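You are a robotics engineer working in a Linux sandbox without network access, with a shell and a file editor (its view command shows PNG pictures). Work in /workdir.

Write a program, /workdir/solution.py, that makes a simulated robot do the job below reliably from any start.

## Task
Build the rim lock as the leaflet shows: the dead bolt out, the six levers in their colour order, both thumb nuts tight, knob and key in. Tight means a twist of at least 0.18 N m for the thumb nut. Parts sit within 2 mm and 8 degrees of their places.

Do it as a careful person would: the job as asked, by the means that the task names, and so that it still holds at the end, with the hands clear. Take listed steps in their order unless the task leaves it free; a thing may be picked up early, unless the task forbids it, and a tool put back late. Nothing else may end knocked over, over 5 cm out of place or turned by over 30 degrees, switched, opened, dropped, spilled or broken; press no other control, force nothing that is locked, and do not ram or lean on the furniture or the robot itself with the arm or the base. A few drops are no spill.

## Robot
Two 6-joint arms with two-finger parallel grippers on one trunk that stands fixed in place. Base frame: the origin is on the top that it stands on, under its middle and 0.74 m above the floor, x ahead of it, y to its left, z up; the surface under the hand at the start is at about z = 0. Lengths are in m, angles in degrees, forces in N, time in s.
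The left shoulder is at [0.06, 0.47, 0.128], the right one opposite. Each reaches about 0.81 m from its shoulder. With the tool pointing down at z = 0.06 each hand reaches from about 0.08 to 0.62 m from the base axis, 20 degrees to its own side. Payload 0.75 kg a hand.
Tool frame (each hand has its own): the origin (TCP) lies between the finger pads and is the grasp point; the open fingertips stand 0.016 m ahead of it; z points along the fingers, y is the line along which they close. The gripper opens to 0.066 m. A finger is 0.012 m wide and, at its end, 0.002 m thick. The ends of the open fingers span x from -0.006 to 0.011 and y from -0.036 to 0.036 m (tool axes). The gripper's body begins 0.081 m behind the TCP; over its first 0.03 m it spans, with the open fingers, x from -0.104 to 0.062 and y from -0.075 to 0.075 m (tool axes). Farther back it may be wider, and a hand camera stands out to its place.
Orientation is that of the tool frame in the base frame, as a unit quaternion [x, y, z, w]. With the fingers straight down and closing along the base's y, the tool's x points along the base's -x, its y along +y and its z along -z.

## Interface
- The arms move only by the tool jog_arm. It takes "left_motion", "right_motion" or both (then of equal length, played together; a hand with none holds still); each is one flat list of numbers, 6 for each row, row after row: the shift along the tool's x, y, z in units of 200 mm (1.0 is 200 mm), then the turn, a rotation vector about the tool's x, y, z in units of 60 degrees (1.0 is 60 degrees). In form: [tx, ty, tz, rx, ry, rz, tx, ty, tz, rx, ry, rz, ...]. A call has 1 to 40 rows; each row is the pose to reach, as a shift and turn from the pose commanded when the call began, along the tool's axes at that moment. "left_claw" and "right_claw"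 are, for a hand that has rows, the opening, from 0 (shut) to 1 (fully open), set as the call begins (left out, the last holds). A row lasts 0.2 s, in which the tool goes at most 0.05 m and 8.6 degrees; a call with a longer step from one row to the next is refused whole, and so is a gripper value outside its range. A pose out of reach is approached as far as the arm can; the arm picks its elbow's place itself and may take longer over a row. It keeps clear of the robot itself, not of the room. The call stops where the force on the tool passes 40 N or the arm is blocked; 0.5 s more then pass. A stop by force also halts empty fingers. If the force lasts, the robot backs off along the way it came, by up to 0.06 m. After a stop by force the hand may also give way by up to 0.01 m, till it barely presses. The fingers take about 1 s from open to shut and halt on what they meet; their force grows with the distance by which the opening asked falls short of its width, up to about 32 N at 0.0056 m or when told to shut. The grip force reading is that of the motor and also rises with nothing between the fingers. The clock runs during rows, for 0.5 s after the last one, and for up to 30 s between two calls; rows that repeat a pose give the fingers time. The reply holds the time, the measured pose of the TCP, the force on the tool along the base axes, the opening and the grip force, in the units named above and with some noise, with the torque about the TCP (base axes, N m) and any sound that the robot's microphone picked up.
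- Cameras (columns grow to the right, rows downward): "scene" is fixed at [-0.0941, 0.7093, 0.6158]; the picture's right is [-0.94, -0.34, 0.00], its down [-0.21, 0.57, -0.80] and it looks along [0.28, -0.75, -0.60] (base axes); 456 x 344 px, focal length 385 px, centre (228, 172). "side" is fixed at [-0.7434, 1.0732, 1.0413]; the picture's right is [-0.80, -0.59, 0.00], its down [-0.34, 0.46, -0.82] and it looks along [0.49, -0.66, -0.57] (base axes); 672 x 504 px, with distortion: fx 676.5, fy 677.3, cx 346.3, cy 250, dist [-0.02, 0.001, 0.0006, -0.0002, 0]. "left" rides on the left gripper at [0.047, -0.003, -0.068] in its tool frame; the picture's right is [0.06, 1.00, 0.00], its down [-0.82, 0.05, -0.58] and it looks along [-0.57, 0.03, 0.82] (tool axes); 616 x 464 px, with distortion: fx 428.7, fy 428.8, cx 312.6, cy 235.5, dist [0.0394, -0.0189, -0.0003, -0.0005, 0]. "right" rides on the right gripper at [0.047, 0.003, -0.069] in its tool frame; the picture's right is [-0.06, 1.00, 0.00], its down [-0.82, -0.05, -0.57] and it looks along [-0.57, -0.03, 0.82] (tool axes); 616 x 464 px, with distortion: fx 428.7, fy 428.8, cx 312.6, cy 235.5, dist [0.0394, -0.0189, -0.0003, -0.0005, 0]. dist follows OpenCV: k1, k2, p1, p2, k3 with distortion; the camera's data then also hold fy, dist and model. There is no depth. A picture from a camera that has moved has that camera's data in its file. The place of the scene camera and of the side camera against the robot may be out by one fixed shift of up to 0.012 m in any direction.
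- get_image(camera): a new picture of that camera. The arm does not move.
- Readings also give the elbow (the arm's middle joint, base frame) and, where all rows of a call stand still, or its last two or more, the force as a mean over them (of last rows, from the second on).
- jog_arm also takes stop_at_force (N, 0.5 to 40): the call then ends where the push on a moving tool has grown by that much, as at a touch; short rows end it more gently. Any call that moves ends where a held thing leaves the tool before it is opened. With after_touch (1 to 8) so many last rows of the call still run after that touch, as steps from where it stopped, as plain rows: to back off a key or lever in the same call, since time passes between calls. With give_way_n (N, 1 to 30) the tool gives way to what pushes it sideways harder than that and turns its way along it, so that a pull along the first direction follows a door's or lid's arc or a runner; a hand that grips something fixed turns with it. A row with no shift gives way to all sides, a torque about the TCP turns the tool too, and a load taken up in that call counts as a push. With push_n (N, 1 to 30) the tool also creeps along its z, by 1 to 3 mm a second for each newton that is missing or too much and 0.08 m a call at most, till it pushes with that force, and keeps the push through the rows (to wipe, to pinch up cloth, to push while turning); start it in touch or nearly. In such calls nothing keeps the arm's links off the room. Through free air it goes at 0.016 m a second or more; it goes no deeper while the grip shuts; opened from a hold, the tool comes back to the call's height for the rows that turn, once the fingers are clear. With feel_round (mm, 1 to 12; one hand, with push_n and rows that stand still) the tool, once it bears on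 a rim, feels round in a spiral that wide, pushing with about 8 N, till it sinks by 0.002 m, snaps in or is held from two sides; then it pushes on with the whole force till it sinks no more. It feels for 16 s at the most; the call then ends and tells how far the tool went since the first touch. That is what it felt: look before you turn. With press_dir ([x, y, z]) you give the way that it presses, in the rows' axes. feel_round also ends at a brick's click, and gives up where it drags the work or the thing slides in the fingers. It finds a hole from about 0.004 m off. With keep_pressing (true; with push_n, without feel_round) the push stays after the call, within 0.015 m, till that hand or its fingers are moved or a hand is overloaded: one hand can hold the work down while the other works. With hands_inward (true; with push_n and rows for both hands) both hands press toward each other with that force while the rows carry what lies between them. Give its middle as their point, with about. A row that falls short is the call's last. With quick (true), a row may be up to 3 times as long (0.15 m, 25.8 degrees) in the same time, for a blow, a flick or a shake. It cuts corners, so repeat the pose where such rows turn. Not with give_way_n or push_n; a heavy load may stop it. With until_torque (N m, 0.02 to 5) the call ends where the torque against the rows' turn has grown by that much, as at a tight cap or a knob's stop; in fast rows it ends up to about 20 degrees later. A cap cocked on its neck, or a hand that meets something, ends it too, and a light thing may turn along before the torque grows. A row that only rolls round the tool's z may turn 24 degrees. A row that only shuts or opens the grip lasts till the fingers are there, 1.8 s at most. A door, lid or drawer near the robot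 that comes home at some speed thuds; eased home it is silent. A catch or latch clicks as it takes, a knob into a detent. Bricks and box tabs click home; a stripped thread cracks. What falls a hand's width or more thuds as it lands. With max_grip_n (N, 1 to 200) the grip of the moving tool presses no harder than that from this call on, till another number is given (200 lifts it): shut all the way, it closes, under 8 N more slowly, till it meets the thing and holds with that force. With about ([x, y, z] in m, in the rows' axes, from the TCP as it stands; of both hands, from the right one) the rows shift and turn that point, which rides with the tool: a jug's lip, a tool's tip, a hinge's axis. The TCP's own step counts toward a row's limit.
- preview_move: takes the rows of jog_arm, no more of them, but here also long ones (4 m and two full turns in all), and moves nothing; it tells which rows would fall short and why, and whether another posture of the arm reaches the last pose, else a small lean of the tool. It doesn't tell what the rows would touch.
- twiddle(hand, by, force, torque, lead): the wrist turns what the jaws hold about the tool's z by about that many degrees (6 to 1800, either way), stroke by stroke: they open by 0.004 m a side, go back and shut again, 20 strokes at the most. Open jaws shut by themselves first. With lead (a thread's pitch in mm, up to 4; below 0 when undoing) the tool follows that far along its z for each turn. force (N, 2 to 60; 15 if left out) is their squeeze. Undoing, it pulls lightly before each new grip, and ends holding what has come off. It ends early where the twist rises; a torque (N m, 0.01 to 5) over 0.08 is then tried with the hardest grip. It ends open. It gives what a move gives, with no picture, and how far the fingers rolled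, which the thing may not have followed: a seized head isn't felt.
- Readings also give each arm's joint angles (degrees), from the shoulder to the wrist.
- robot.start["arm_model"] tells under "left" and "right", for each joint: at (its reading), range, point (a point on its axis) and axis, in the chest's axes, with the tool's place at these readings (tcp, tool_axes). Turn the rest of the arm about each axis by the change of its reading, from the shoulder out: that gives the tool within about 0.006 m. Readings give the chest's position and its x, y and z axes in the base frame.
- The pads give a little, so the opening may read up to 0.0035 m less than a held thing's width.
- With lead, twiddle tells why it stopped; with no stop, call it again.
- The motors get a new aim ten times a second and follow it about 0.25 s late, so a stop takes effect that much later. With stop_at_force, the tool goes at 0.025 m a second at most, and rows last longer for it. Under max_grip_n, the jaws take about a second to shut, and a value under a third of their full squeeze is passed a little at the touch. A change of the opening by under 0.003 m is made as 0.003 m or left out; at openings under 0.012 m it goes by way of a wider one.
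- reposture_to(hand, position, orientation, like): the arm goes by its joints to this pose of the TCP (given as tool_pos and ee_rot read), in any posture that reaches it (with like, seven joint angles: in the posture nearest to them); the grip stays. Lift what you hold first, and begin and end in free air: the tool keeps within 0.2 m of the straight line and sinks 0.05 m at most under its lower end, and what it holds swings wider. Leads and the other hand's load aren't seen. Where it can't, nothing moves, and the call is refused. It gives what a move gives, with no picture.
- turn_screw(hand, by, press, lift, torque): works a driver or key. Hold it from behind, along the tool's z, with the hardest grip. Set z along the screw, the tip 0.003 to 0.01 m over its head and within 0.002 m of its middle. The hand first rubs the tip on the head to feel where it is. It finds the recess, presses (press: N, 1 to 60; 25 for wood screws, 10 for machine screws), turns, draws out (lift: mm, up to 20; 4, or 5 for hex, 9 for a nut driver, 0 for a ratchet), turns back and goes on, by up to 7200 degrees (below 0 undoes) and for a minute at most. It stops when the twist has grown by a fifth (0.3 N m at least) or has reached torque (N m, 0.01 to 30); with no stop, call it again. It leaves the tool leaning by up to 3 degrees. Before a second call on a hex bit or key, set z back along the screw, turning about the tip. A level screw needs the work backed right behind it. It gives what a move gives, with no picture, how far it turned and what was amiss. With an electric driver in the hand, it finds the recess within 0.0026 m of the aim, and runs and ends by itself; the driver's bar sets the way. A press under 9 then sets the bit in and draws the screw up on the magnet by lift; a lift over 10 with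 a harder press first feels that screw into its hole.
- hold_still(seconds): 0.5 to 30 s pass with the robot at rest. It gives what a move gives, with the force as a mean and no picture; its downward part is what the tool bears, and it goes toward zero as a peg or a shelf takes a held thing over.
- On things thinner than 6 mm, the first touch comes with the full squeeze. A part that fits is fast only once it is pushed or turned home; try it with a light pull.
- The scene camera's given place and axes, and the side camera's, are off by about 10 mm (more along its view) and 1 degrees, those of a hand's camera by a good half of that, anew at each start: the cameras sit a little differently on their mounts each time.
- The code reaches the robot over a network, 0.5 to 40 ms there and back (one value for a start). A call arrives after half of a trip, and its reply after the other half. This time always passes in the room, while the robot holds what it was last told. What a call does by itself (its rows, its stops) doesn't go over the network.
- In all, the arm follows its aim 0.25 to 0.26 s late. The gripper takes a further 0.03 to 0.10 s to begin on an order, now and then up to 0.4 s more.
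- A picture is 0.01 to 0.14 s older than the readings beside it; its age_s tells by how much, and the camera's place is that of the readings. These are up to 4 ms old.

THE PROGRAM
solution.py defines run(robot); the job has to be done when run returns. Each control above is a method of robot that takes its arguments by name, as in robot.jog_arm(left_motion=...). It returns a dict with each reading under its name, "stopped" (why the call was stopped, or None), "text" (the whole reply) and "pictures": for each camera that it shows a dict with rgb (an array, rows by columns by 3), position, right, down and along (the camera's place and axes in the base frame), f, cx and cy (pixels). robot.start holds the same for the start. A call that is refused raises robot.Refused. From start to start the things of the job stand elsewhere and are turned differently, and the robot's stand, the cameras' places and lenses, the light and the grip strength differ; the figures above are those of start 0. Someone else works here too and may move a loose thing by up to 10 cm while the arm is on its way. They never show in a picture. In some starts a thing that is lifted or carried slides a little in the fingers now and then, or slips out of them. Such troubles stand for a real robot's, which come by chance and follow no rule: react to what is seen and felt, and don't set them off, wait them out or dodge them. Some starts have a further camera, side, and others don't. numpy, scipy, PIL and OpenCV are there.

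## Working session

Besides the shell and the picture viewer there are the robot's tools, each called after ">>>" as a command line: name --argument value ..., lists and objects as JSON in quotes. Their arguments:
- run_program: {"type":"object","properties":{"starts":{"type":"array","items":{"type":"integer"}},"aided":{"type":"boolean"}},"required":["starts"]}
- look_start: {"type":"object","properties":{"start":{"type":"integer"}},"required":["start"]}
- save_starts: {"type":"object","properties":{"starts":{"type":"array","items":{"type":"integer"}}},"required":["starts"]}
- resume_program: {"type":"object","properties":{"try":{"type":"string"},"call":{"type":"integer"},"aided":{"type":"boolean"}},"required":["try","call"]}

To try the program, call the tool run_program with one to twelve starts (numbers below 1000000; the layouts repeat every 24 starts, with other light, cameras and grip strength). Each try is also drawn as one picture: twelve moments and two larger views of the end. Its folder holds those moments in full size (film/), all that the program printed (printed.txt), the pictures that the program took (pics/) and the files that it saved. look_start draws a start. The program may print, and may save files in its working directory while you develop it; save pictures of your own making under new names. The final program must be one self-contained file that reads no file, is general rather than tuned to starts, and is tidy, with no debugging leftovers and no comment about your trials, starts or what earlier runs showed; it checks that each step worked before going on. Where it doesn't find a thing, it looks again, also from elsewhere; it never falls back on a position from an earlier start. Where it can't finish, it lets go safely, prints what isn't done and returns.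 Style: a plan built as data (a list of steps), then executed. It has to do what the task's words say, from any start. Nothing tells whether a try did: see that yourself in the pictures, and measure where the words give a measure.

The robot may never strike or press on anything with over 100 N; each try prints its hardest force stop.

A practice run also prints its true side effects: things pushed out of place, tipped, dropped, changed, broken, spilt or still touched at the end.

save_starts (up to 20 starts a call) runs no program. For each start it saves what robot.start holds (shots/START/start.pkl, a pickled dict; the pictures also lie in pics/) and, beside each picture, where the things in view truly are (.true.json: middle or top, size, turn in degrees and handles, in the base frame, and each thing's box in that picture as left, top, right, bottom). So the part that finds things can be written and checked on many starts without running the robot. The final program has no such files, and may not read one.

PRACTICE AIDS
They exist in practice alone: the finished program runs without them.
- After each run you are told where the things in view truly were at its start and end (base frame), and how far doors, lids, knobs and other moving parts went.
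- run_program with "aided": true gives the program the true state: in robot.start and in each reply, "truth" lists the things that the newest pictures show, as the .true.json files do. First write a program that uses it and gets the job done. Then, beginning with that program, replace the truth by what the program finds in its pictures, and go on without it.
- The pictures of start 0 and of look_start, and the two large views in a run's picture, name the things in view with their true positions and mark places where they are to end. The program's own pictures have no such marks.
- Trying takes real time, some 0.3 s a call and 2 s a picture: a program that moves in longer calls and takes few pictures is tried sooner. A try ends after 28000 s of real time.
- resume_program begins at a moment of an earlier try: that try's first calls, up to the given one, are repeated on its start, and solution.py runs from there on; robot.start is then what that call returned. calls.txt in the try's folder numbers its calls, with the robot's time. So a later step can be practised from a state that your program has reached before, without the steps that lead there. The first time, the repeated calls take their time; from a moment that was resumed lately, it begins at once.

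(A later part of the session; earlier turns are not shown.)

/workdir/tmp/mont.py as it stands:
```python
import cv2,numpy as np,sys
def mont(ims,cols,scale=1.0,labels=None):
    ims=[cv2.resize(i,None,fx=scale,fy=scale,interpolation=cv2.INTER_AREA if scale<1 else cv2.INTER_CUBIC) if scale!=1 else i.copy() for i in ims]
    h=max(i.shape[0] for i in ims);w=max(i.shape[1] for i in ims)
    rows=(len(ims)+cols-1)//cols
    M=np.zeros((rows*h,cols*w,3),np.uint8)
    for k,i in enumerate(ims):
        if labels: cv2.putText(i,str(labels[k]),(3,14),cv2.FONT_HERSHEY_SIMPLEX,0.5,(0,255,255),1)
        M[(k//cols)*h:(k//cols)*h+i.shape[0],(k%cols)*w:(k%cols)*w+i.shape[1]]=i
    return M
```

View /workdir/tmp/m0.png

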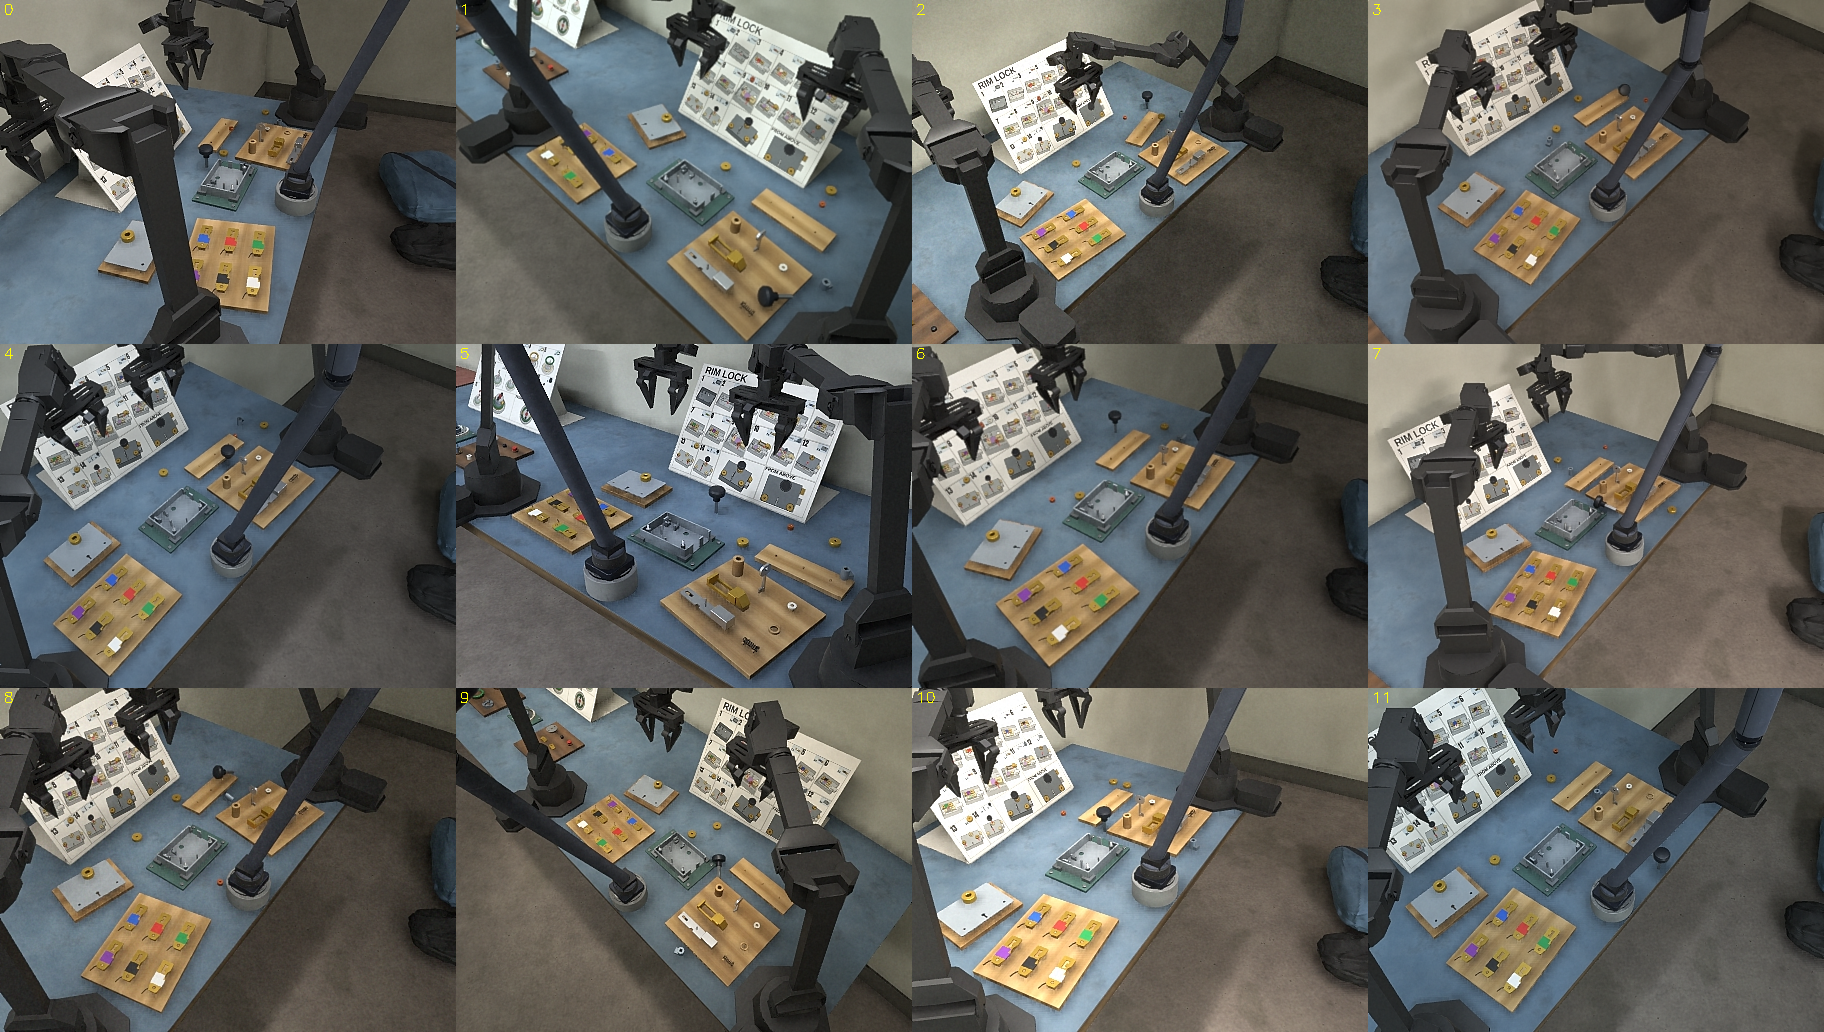

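View /workdir/tmp/m1.png

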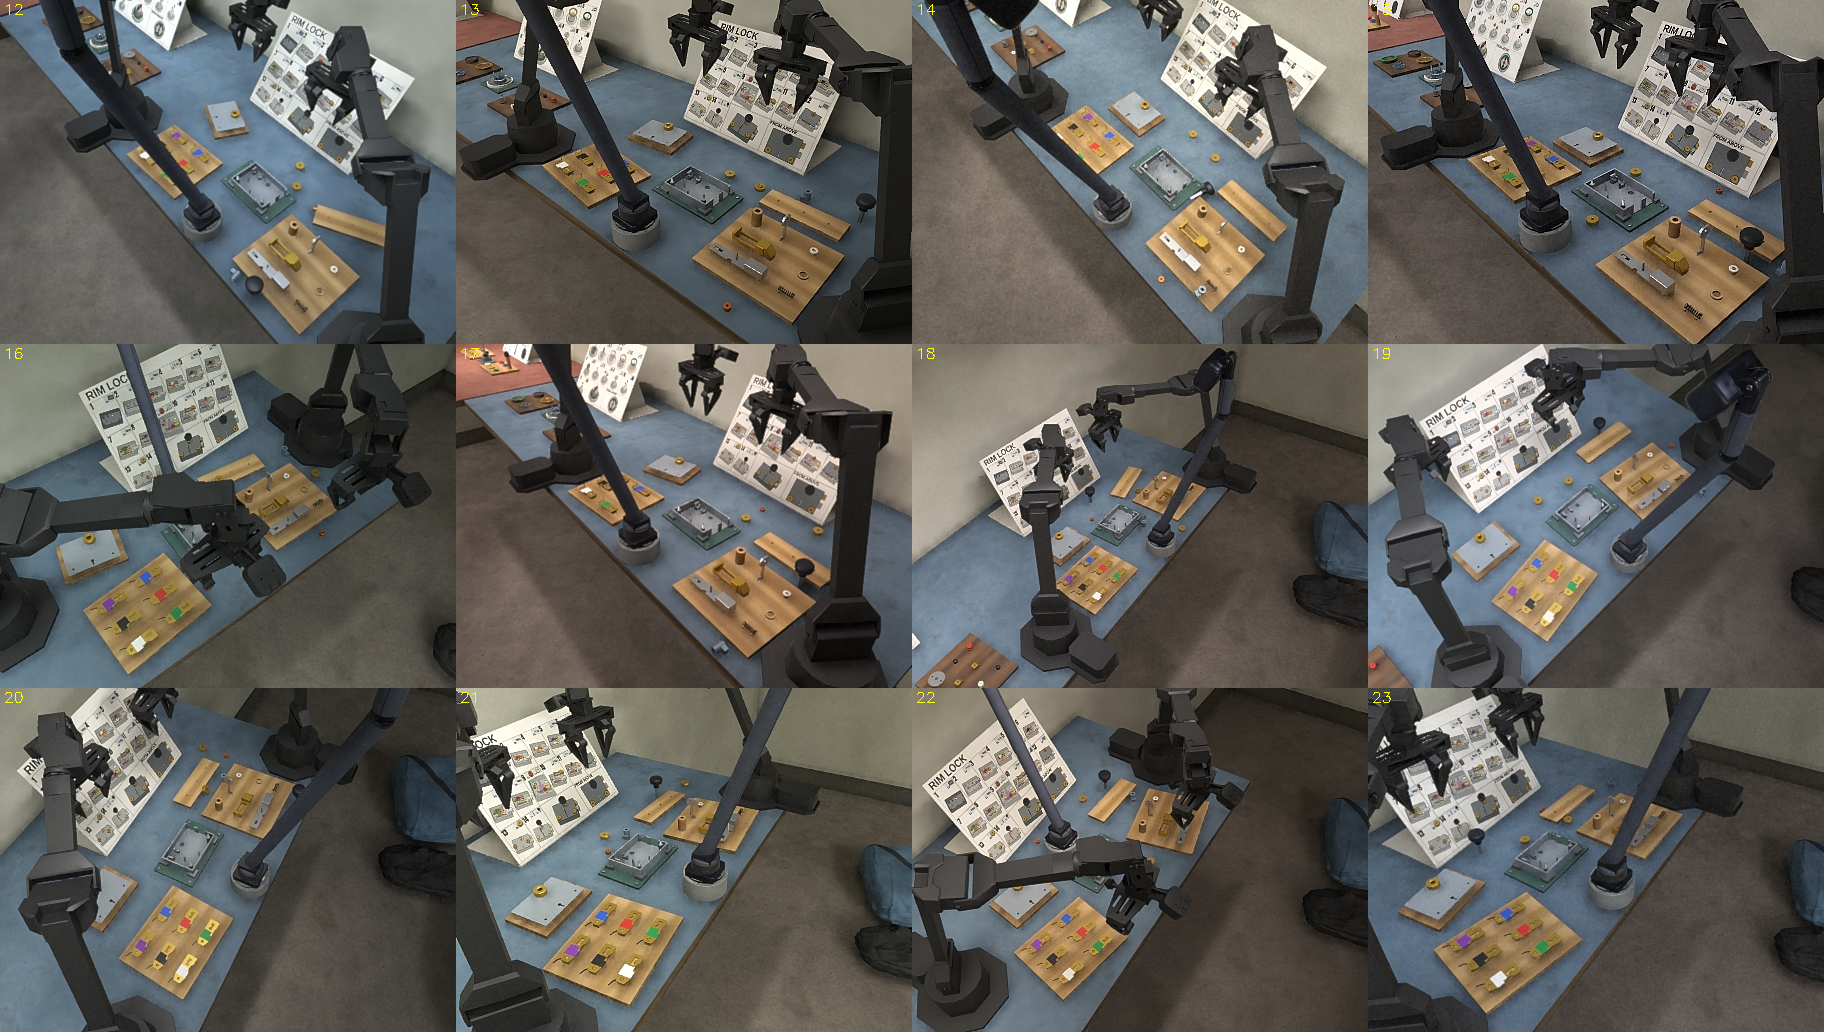

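```bash
cd /workdir; python3 - <<'E'
import json,glob,pickle
import numpy as np
for i in range(24):
    s=pickle.load(open(f'shots/{i}/start.pkl','rb'))
    d={}
    for f in glob.glob(f'/workdir/shots/{i}/pics/*.true.json'):
        for t in json.load(open(f))['things']:
            d[t['name']]=t
    print(i,s['left_tool_pos'],s['right_tool_pos'],s['chest position'],list(s['pictures']),s['arm_model']['left']['point'][0],s['arm_model']['right']['point'][0], s['pictures']['left']['f'],s['pictures']['scene']['position'])
    for n in d:
        if n=='lever board': print(d[n])
E
```

```text
0 [0.4046, 0.3017, 0.218] [0.2843, -0.0441, 0.2678] [-0.0001, -0.0, 0.128] ['scene', 'right', 'left', 'side'] [0.06, 0.47, -0.048] [0.06, -0.47, -0.048] 428.7 [-0.0941  0.7093  0.6158]
1 [0.328, 0.1304, 0.2164] [0.3703, -0.1908, 0.217] [-0.0, -0.0, 0.1281] ['scene', 'right', 'left', 'side'] [0.06, 0.47, -0.048] [0.06, -0.47, -0.048] 428.7 [-0.3323 -0.4457  0.7938]
2 [0.396, 0.386, 0.2749] [0.286, -0.0064, 0.2148] [0.0001, -0.0001, 0.128] ['scene', 'right', 'left', 'side'] [0.06, 0.47, -0.048] [0.06, -0.47, -0.048] 428.7 [-0.578   0.7465  0.9896]
3 [0.3221, 0.1445, 0.2552] [0.3215, -0.1432, 0.2167] [0.0, -0.0, 0.128] ['scene', 'right', 'left', 'side'] [0.06, 0.47, -0.048] [0.06, -0.47, -0.048] 428.7 [-0.4745  0.5635  1.0601]
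4 [0.3448, 0.0764, 0.2412] [0.3246, -0.1376, 0.2434] [-0.0002, -0.0001, 0.128] ['scene', 'right', 'left', 'side'] [0.06, 0.47, -0.048] [0.06, -0.47, -0.048] 428.7 [-0.3083  0.374   0.8519]
5 [0.3738, 0.1847, 0.2165] [0.3289, -0.1236, 0.2165] [-0.0002, 0.0, 0.128] ['scene', 'right', 'left', 'side'] [0.06, 0.47, -0.048] [0.06, -0.47, -0.048] 428.7 [-0.4596 -0.5232  0.6004]
6 [0.3597, 0.212, 0.2177] [0.3393, -0.0894, 0.2158] [-0.0001, -0.0001, 0.1278] ['scene', 'right', 'left', 'side'] [0.06, 0.47, -0.048] [0.06, -0.47, -0.048] 428.7 [-0.2834  0.5512  0.7041]
7 [0.3233, 0.141, 0.2173] [0.3733, -0.1841, 0.2176] [-0.0, 0.0002, 0.1279] ['scene', 'right', 'left', 'side'] [0.06, 0.47, -0.048] [0.06, -0.47, -0.048] 428.7 [-0.4841  0.7823  0.8915]
8 [0.3049, 0.179, 0.2478] [0.2825, -0.049, 0.2585] [-0.0001, -0.0002, 0.128] ['scene', 'right', 'left', 'side'] [0.06, 0.47, -0.048] [0.06, -0.47, -0.048] 428.7 [-0.2949  0.4971  0.7745]
9 [0.3029, 0.1831, 0.2472] [0.3326, -0.1127, 0.2542] [-0.0, 0.0001, 0.1279] ['scene', 'right', 'left', 'side'] [0.06, 0.47, -0.048] [0.06, -0.47, -0.048] 428.7 [-0.1761 -0.4104  0.8555]
10 [0.3213, 0.148, 0.2461] [0.3184, -0.1502, 0.2565] [-0.0002, 0.0001, 0.128] ['scene', 'right', 'left', 'side'] [0.06, 0.47, -0.048] [0.06, -0.47, -0.048] 428.7 [-0.3135  0.6165  0.6428]
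11 [0.3204, 0.1491, 0.2375] [0.3217, -0.1424, 0.2164] [-0.0001, -0.0001, 0.1278] ['scene', 'right', 'left', 'side'] [0.06, 0.47, -0.048] [0.06, -0.47, -0.048] 428.7 [-0.2551  0.3905  0.8922]
12 [0.3487, 0.231, 0.2463] [0.3475, -0.0458, 0.2158] [0.0001, -0.0, 0.1281] ['scene', 'right', 'left', 'side'] [0.06, 0.47, -0.048] [0.06, -0.47, -0.048] 428.7 [-0.2664 -0.3987  0.81  ]
13 [0.3279, 0.1314, 0.2395] [0.3337, -0.1101, 0.2167] [-0.0001, 0.0001, 0.1279] ['scene', 'right', 'left', 'side'] [0.06, 0.47, -0.048] [0.06, -0.47, -0.048] 428.7 [-0.4189 -0.5188  0.6302]
14 [0.3976, 0.2789, 0.2177] [0.3448, -0.0647, 0.2153] [-0.0002, -0.0, 0.1279] ['scene', 'right', 'left', 'side'] [0.06, 0.47, -0.048] [0.06, -0.47, -0.048] 428.7 [-0.2306 -0.3347  0.8552]
15 [0.3617, 0.209, 0.2178] [0.3453, -0.0593, 0.2148] [-0.0001, 0.0001, 0.1281] ['scene', 'right', 'left', 'side'] [0.06, 0.47, -0.048] [0.06, -0.47, -0.048] 428.7 [-0.3674 -0.5795  0.5937]
16 [0.3559, 0.2187, 0.2171] [0.3411, -0.0884, 0.2163] [0.0001, -0.0, 0.1279] ['scene', 'right', 'left', 'side'] [0.06, 0.47, -0.048] [0.06, -0.47, -0.048] 428.7 [ 0.5954 -0.2643  0.8435]
{'name': 'lever board', 'centre': [0.219, -0.209, 0.011], 'size': [0.22, 0.18, 0.022], 'yaw': 95.0, 'tilt': 0, 'foot_top_z': [0.0, 0.023]}
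17 [0.3139, 0.1621, 0.2418] [0.3376, -0.0952, 0.216] [0.0001, -0.0, 0.1278] ['scene', 'right', 'left', 'side'] [0.06, 0.47, -0.048] [0.06, -0.47, -0.048] 428.7 [-0.3447 -0.5848  0.6081]
18 [0.3288, 0.1277, 0.2168] [0.319, -0.1475, 0.2171] [-0.0, 0.0, 0.1281] ['scene', 'right', 'left', 'side'] [0.06, 0.47, -0.048] [0.06, -0.47, -0.048] 428.7 [-0.5651  0.9746  1.2009]
19 [0.408, 0.2792, 0.2177] [0.3368, -0.0978, 0.2162] [-0.0, 0.0002, 0.1279] ['scene', 'right', 'left', 'side'] [0.06, 0.47, -0.048] [0.06, -0.47, -0.048] 428.7 [-0.3465  0.495   1.1647]
20 [0.3415, 0.0891, 0.2422] [0.3556, -0.2179, 0.2173] [-0.0002, -0.0, 0.1279] ['scene', 'right', 'left', 'side'] [0.06, 0.47, -0.048] [0.06, -0.47, -0.048] 428.7 [-0.1677  0.4277  0.9042]
21 [0.3521, 0.2259, 0.2175] [0.3429, -0.0774, 0.2155] [0.0002, 0.0001, 0.1281] ['scene', 'right', 'left', 'side'] [0.06, 0.47, -0.048] [0.06, -0.47, -0.048] 428.7 [-0.281   0.6206  0.6097]
22 [0.333, 0.1157, 0.2162] [0.3626, -0.2054, 0.2175] [-0.0002, 0.0, 0.1281] ['scene', 'right', 'left', 'side'] [0.06, 0.47, -0.048] [0.06, -0.47, -0.048] 428.7 [ 0.6527 -0.6552  1.0866]
23 [0.3054, 0.1789, 0.2419] [0.3274, -0.1281, 0.2167] [-0.0001, -0.0, 0.128] ['scene', 'right', 'left', 'side'] [0.06, 0.47, -0.048] [0.06, -0.47, -0.048] 428.7 [-0.3057  0.565   0.6658]
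```

```bash
cd /workdir; mkdir -p dev; cat > dev/base0.py <<'E'
import numpy as np, cv2, pickle, json
from scipy.spatial.transform import Rotation as Rot
np.set_printoptions(precision=4,suppress=True,linewidth=200)
DOWN=np.diag([-1.,1,-1])
def Rz(a): return Rot.from_euler('z',a,degrees=True).as_matrix()
def Ry(a): return Rot.from_euler('y',a,degrees=True).as_matrix()
def Rx(a): return Rot.from_euler('x',a,degrees=True).as_matrix()
class Arm:
    def __init__(s,robot,h,st):
        s.r=robot;s.h=h;s.st=st
        s.cp=s.p.copy();s.cR=s.R.copy()
    @property
    def p(s): return np.array(s.st['last'][s.h+'_tool_pos'])
    @property
    def R(s): return Rot.from_quat(s.st['last'][s.h+'_ee_rot']).as_matrix()
    def go(s,p,R=None,claw=None,step=0.04,astep=8,hold=1,**kw):
        R=s.cR if R is None else R
        d=s.cR.T@(np.array(p)-s.cp); w=Rot.from_matrix(s.cR.T@R).as_rotvec(degrees=True)
        n=int(max(1,np.ceil(np.linalg.norm(d)/step),np.ceil(np.linalg.norm(w)/astep)))
        rows=[]
        for i in list(range(1,n+1))+[n]*hold: rows+=list(d*i/n/0.2)+list(w*i/n/60)
        a={s.h+'_motion':[float(x) for x in rows]}
        if claw is not None: a[s.h+'_claw']=claw
        r=s.r.jog_arm(**a,**kw); s.st['last']=r
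        s.cp=np.array(p,float);s.cR=R
        e=Rot.from_matrix(s.R@s.cR.T).as_rotvec(degrees=True)
        print(s.h,'t',r['time_s'],'cmd',s.cp,'err',(s.p-s.cp)*1000,e,'F',r[s.h+'_contact_force'],r['stopped'],list(r['pictures']), r[s.h+'_joint angles'])
        return r
    def pic(s,name=None):
        r=s.r.get_image(camera=s.h); s.st['last']=r if s.h+'_tool_pos' in r else s.st['last']
        return r
E
cat dev/base0.py > solution.py; cat >> solution.py <<'E'
def run(robot):
    st={'last':robot.start}
    R=Arm(robot,'right',st);L=Arm(robot,'left',st)
    r=L.go([0.25,0.38,0.25],DOWN)
    print(r['text'])
    tilt=Ry(-22)@DOWN
    n=np.array([-0.8,0,0.6])
    for (x,z) in [(0.335,0.125),(0.385,0.195),(0.43,0.265)]:
        for y in [-0.17,-0.05,0.07]:
            R.go([x-0.087*(y+0.05),y,z],Rz(5)@tilt)
            r=R.pic()
    print(r['text']); print(r.keys())
E
```

```text
(no output)
```

>>> run_program --starts '[0]'

```text
start 0: the program ran to its end; ended at 17 s after 19 calls; force stops 0; side effects: none; picture: runs/003_start0/film.png
truly, at the start (base frame, m): dead bolt middle [0.041, -0.192, 0.031], turned -94.0 degrees; red-marked lever middle [0.099, 0.195, 0.021], turned -79.0 degrees; white-marked lever middle [0.024, 0.28, 0.021], turned -79.0 degrees; blue-marked lever middle [0.156, 0.206, 0.021], turned -79.0 degrees; black-marked lever middle [0.081, 0.291, 0.021], turned -79.0 degrees; green-marked lever middle [0.042, 0.184, 0.021], turned -79.0 degrees; purple-marked lever middle [0.137, 0.302, 0.021], turned -79.0 degrees; key bush middle [0.262, -0.268, 0.017], turned 88.0 degrees; latch bolt middle [0.097, -0.197, 0.029], turned -94.0 degrees; knob follower middle [0.132, -0.358, 0.012], turned 155.0 degrees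; latch spring middle [0.035, -0.298, 0.016], turned 176.0 degrees; rim lock cover middle [0.276, 0.269, 0.03], turned -86.0 degrees; door knob middle [0.263, -0.068, 0.034], turned -87.0 degrees; pipe key middle [0.157, -0.23, 0.042], turned -94.0 degrees; thumb nut middle [0.239, -0.138, 0.007], turned 15.0 degrees; thumb nut middle [0.194, -0.426, 0.007], turned -40.0 degrees
truly, at the end (base frame, m): dead bolt middle [0.041, -0.192, 0.031], turned -94.0 degrees; red-marked lever middle [0.099, 0.195, 0.021], turned -79.0 degrees; white-marked lever middle [0.024, 0.28, 0.021], turned -79.0 degrees; blue-marked lever middle [0.156, 0.206, 0.021], turned -79.0 degrees; black-marked lever middle [0.081, 0.291, 0.021], turned -79.0 degrees; green-marked lever middle [0.042, 0.184, 0.021], turned -79.0 degrees; purple-marked lever middle [0.137, 0.302, 0.021], turned -79.0 degrees; key bush middle [0.262, -0.268, 0.017], turned 88.0 degrees; latch bolt middle [0.097, -0.197, 0.029], turned -94.0 degrees; knob follower middle [0.132, -0.358, 0.012], turned 155.0 degrees; latch spring middle [0.035, -0.298, 0.016], turned 176.0 degrees; rim lock cover middle [0.276, 0.269, 0.03], turned -86.0 degrees; door knob middle [0.263, -0.068, 0.034], turned -87.0 degrees; pipe key middle [0.157, -0.23, 0.042], turned -94.0 degrees; thumb nut middle [0.239, -0.138, 0.007], turned 15.0 degrees; thumb nut middle [0.194, -0.426, 0.007], turned -40.0 degrees
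left t 1.8 cmd [0.25 0.38 0.25] err [ 3.  -3.3  1.8] [-0.2292 -0.4584 -0.1146] F [2.9, -2.2, 1.0] None [] [25.8, -27.6, 0.0, 111.8, -0.1, 95.2, 25.7]
time_s: 1.8
left_tool_pos: [0.253, 0.3767, 0.2518]
left_ee_rot: [0.001, 1.0, -0.002, 0.004]
left_contact_force: [2.9, -2.2, 1.0]
left_wrist_torque: [-0.04, -0.04, 0.05]
left_grip_width: 0.0661
left_gripper_force: 0.0
left_joint angles: [25.8, -27.6, 0.0, 111.8, -0.1, 95.2, 25.7]
left_elbow: [-0.0179, 0.5079, 0.4218]
right_tool_pos: [0.2843, -0.0441, 0.2678]
right_ee_rot: [-0.004, 1.0, -0.011, -0.006]
right_contact_force: [1.3, 1.4, 1.4]
right_wrist_torque: [-0.03, -0.04, -0.01]
right_grip_width: 0.0661
right_gripper_force: 0.1
right_joint angles: [62.2, 32.2, 0.0, 34.8, 0.1, 114.5, 61.7]
right_elbow: [0.158, -0.2841, 0.3501]
left joints allow a turn about the tool's z of: [200.0, -150.0]
chest position: [-0.0001, -0.0, 0.128]
chest axes: [[1.0, 0.0, 0.0], [0.0, 1.0, 0.0], [0.0, 0.0, 1.0]]
right t 3.5 cmd [ 0.3454 -0.17    0.125 ] err [-1.24  1.4  -2.4 ] [-0.0272  0.7735  0.3722] F [2.6, 3.8, 0.4] None [] [54.2, 4.9, 0.0, 107.2, -19.4, 55.1, 58.1]
right t 5.1 cmd [ 0.335 -0.05   0.125] err [-3.6 -4.7  1.3] [-0.2046  0.181   0.2163] F [-1.7, -4.7, -0.1] None [] [64.3, 21.2, 0.0, 83.3, -20.6, 65.6, 65.9]
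right t 6.7 cmd [0.3246 0.07   0.125 ] err [-0.16 -1.9   0.5 ] [-0.2416 -0.0458 -0.1445] F [-3.8, -9.1, -1.0] None [] [70.4, 49.7, 0.0, 33.9, -20.1, 87.3, 64.8]
right t 8.9 cmd [ 0.3954 -0.17    0.195 ] err [-0.04  0.   -5.5 ] [-0.0205  0.5485 -0.2133] F [3.8, 2.7, 0.9] None [] [48.2, 7.3, 0.0, 90.9, -15.9, 66.7, 47.7]
right t 10.5 cmd [ 0.385 -0.05   0.195] err [-1.1 -3.5  0.3] [-0.119   0.2974  0.3516] F [-3.9, -5.0, -2.0] None [] [58.6, 24.9, 0.0, 63.9, -17.6, 78.4, 54.8]
right t 11.8 cmd [0.3746 0.07   0.195 ] err [  5.84 -41.4    5.  ] [ 0.6854 -0.1399 -0.0782] F [-1.7, -3.2, -0.8] None [] [63.4, 51.8, 0.0, 15.0, -18.8, 100.2, 53.2]
right t 14.1 cmd [ 0.4404 -0.17    0.265 ] err [  4.76 -37.7   -5.6 ] [ 0.1774  0.6698 -0.0563] F [4.3, 3.3, 2.5] None [] [39.2, 9.0, 0.0, 75.2, -11.9, 78.2, 35.0]
right t 15.7 cmd [ 0.43  -0.05   0.265] err [  2.  -44.2  -0.5] [0.1009 0.4196 0.3963] F [-4.8, -5.8, -2.5] None [] [51.0, 26.0, 0.0, 48.8, -15.2, 89.7, 43.6]
right t 17.0 cmd [0.4196 0.07   0.265 ] err [   9.14 -113.8     5.7 ] [ 0.9416 -0.3538 -0.1488] F [0.0, -0.9, 0.3] None [] [54.9, 44.5, 0.0, 14.3, -16.9, 105.0, 43.4]
taken
dict_keys(['stopped', 'text', 'taken', 'pictures'])
```

```bash
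cd /workdir; ls runs/003_start0 runs/003_start0/pics runs/003_start0/film; cat runs/003_start0/calls.txt | head -5; python3 -c "
import sys,glob; sys.path.insert(0,'tmp')
from mont import *
fs=sorted(glob.glob('runs/003_start0/pics/*right.png'))[-9:]
ims=[cv2.imread(f)[::-1,::-1] for f in fs]
ims=ims[::-1]
cv2.imwrite('tmp/a.png',mont(ims,3))
"
```

```text
runs/003_start0:
calls.txt
film
film.png
pics
printed.txt
solution.py

runs/003_start0/film:
00_0s.png
01_0s.png
02_5s.png
03_5s.png
04_5s.png
05_10s.png
06_10s.png
07_16s.png
08_16s.png
09_16s.png
10_17s.png
11_17s.png

runs/003_start0/pics:
000_left.json
000_left.png
000_right.json
000_right.png
000_scene.json
000_scene.png
000_side.json
000_side.png
003_right.json
003_right.png
006_right.json
006_right.png
008_right.json
008_right.png
010_right.json
010_right.png
013_right.json
013_right.png
015_right.json
015_right.png
017_right.json
017_right.png
020_right.json
020_right.png
022_right.json
022_right.png
1 1.8 s jog_arm
2 3.5 s jog_arm
3 3.5 s get_image
4 5.1 s jog_arm
5 5.1 s get_image
```

View /workdir/tmp/a.png

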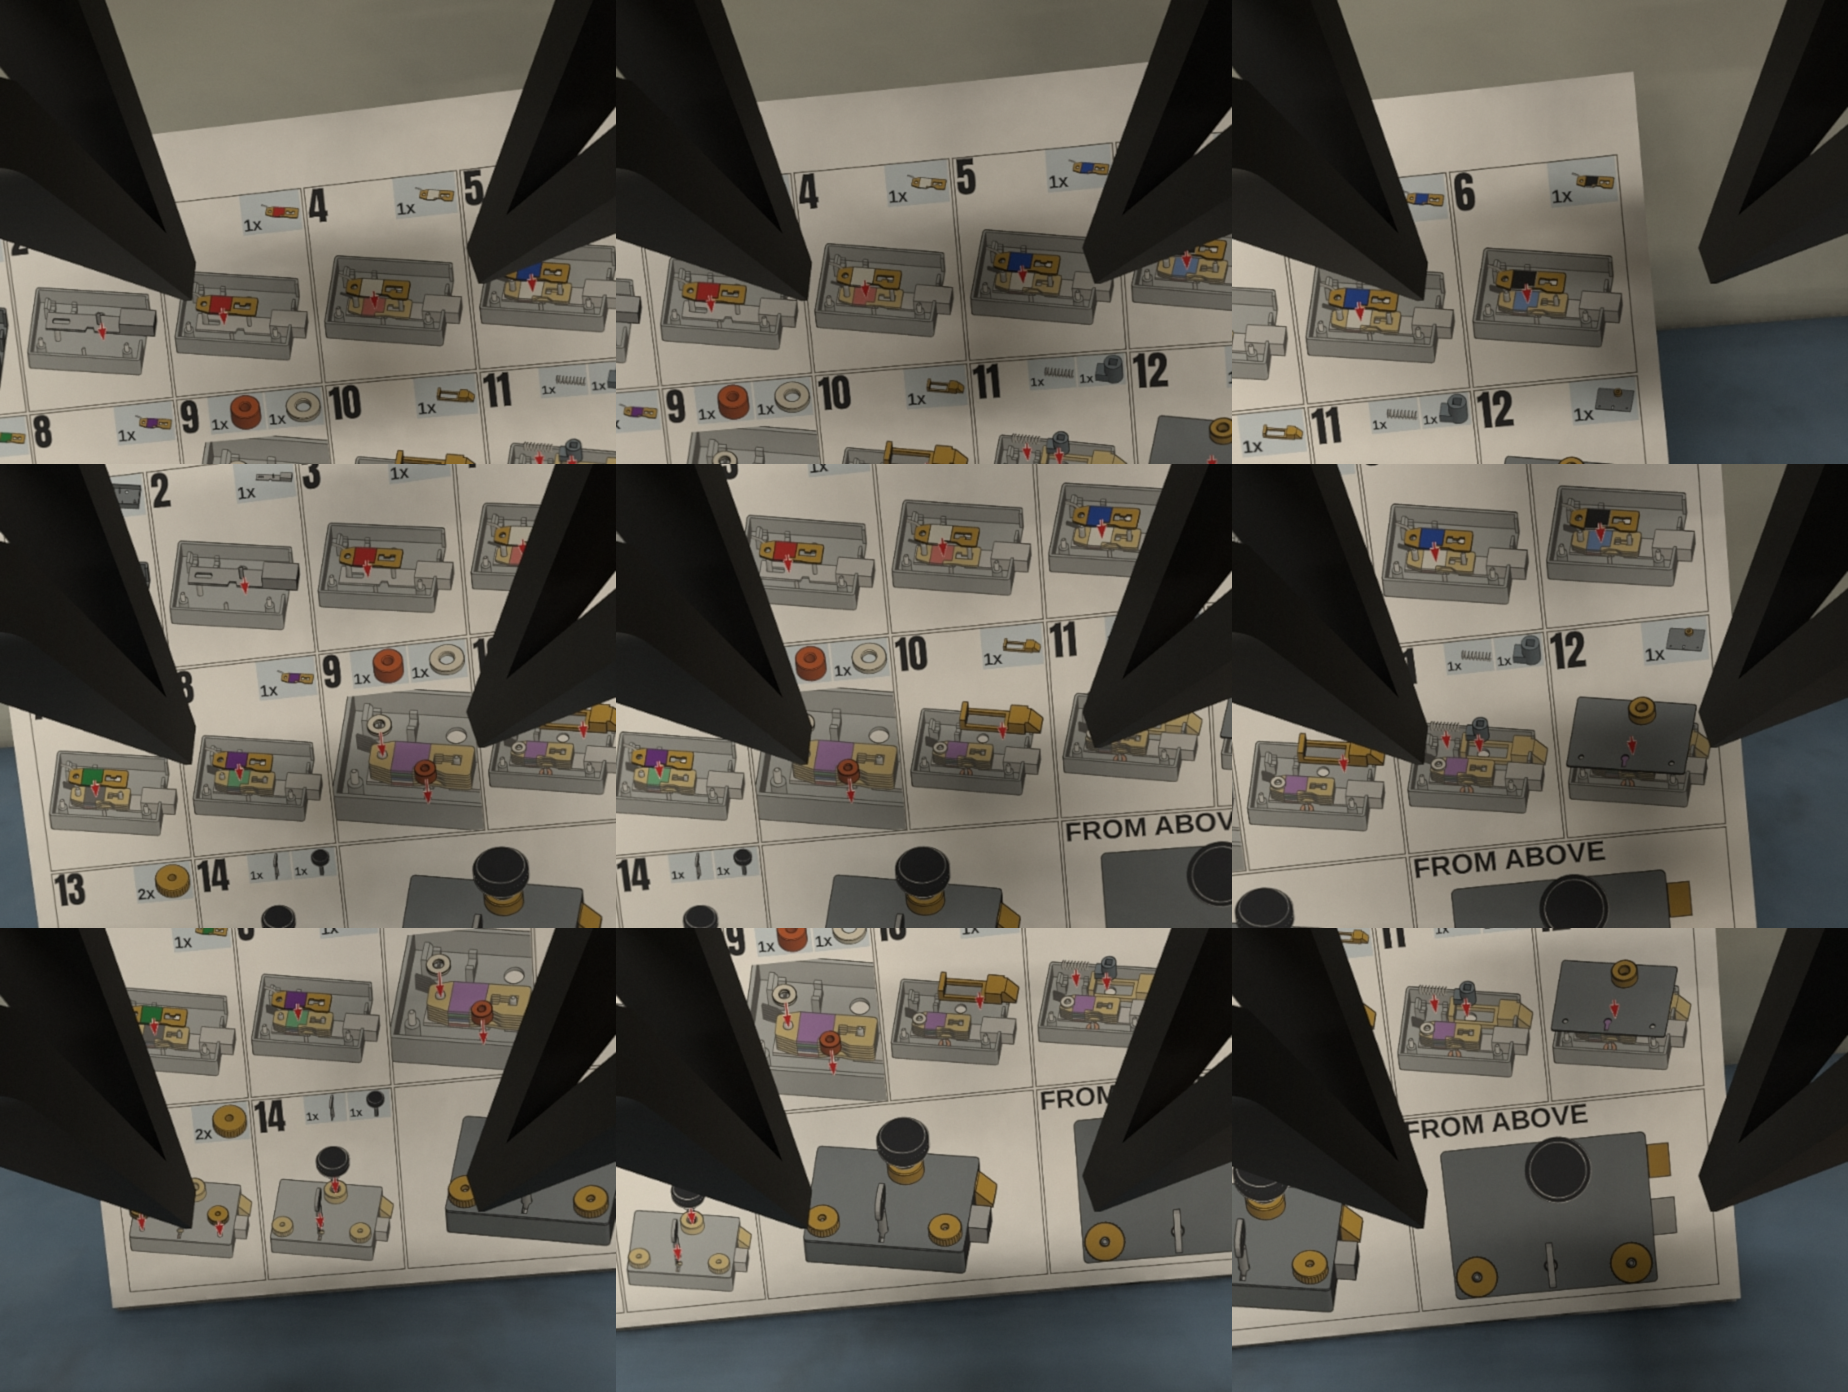

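```bash
cd /workdir; python3 - <<'E'
import json,glob,pickle
import numpy as np
np.set_printoptions(precision=4,suppress=True,linewidth=200)
from scipy.spatial.transform import Rotation as Rot
for i in range(24):
    o=[t['name'].split('-')[0] for t in json.load(open(f'shots/{i}/pics/000_side.true.json'))['things'] if 'marked' in t['name']]
    print(i,o,end=' | ')
print()
for i in (0,5,16):
  s=pickle.load(open(f'shots/{i}/start.pkl','rb'))
  for h in ('left','right'):
    m=s['arm_model'][h]
    P=np.array(m['point']);A=np.array(m['axis']);q=np.array(m['at'])
    tcp=np.array(m['tcp']);TA=np.array(m['tool_axes']).T
    # go to zero configuration
    P=P.copy();A=A.copy()
    for j in range(7):
        if np.linalg.norm(A[j])<.5: continue
        R=Rot.from_rotvec(-q[j]*A[j]/np.linalg.norm(A[j]),degrees=True).as_matrix()
        for k in range(j+1,7):
            P[k]=P[j]+R@(P[k]-P[j]);A[k]=R@A[k]
        tcp=P[j]+R@(tcp-P[j]);TA=R@TA
    if i==0: print(h);print(np.c_[P,A]);print(TA)
    print(tcp)
E
python3 -c "
import sys,glob; sys.path.insert(0,'tmp')
from mont import *
g=lambda n: cv2.imread(f'runs/003_start0/pics/{n}_right.png')[::-1,::-1]
ims=[g('015')[60:180,160:310],g('015')[50:170,305:455],g('015')[225:375,325:495],g('013')[225:345,255:405],g('003')[10:130,155:305],g('006')[180:350,175:395],g('003')[195:385,195:455],g('008')[205:345,260:400]]
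ims=[cv2.resize(np.clip(i*1.5,0,255).astype(np.uint8),(450,int(450*i.shape[0]/i.shape[1])),interpolation=cv2.INTER_CUBIC) for i in ims]
cv2.imwrite('tmp/a.png',mont(ims,4))
"
```

```text
0 ['red', 'white', 'blue', 'black', 'green', 'purple'] | 1 ['red', 'white', 'blue', 'black', 'green', 'purple'] | 2 ['red', 'white', 'blue', 'black', 'green', 'purple'] | 3 ['red', 'white', 'blue', 'black', 'green', 'purple'] | 4 ['red', 'white', 'blue', 'black', 'green', 'purple'] | 5 ['red', 'white', 'blue', 'black', 'green', 'purple'] | 6 ['red', 'white', 'blue', 'black', 'green', 'purple'] | 7 ['red', 'white', 'blue', 'black', 'green', 'purple'] | 8 ['red', 'white', 'blue', 'black', 'green', 'purple'] | 9 ['red', 'white', 'blue', 'black', 'green', 'purple'] | 10 ['red', 'white', 'blue', 'black', 'green', 'purple'] | 11 ['red', 'white', 'blue', 'black', 'green', 'purple'] | 12 ['red', 'white', 'blue', 'black', 'green', 'purple'] | 13 ['red', 'white', 'blue', 'black', 'green', 'purple'] | 14 ['red', 'white', 'blue', 'black', 'green', 'purple'] | 15 ['red', 'white', 'blue', 'black', 'green', 'purple'] | 16 ['red', 'white', 'blue', 'black', 'green', 'purple'] | 17 ['red', 'white', 'blue', 'black', 'green', 'purple'] | 18 ['red', 'white', 'blue', 'black', 'green', 'purple'] | 19 ['red', 'white', 'blue', 'black', 'green', 'purple'] | 20 ['red', 'white', 'blue', 'black', 'green', 'purple'] | 21 ['red', 'white', 'blue', 'black', 'green', 'purple'] | 22 ['red', 'white', 'blue', 'black', 'green', 'purple'] | 23 ['red', 'white', 'blue', 'black', 'green', 'purple'] | 
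left
[[ 0.06    0.47   -0.048   0.      0.     -1.    ]
 [ 0.06    0.47   -0.     -0.      1.      0.    ]
 [ 0.06    0.47   -0.      0.      0.      0.    ]
 [ 0.1196  0.47    0.3    -0.      1.      0.    ]
 [ 0.1195  0.47    0.5     0.0001  0.     -1.    ]
 [ 0.1195  0.47    0.6     0.      1.     -0.    ]
 [ 0.1195  0.47    0.7047  0.0002 -0.     -1.    ]]
[[ 1.      0.0008 -0.001 ]
 [-0.0007  1.      0.    ]
 [ 0.0009 -0.0001  1.    ]]
[0.1194 0.47   0.7997]
right
[[ 0.06   -0.47   -0.048   0.      0.      1.    ]
 [ 0.06   -0.47   -0.      0.      1.      0.    ]
 [ 0.06   -0.47   -0.      0.      0.      0.    ]
 [ 0.1195 -0.47    0.3001  0.      1.     -0.    ]
 [ 0.1196 -0.47    0.5    -0.      0.      1.    ]
 [ 0.1196 -0.47    0.6     0.0001  1.      0.    ]
 [ 0.1195 -0.47    0.7048 -0.      0.      1.    ]]
[[ 1.     -0.0007 -0.0008]
 [ 0.0006  1.     -0.    ]
 [ 0.0008  0.      1.    ]]
[ 0.1195 -0.47    0.7998]
[0.1195 0.47   0.7998]
[ 0.1195 -0.47    0.7997]
[0.1195 0.47   0.7998]
[ 0.1194 -0.47    0.7997]
```

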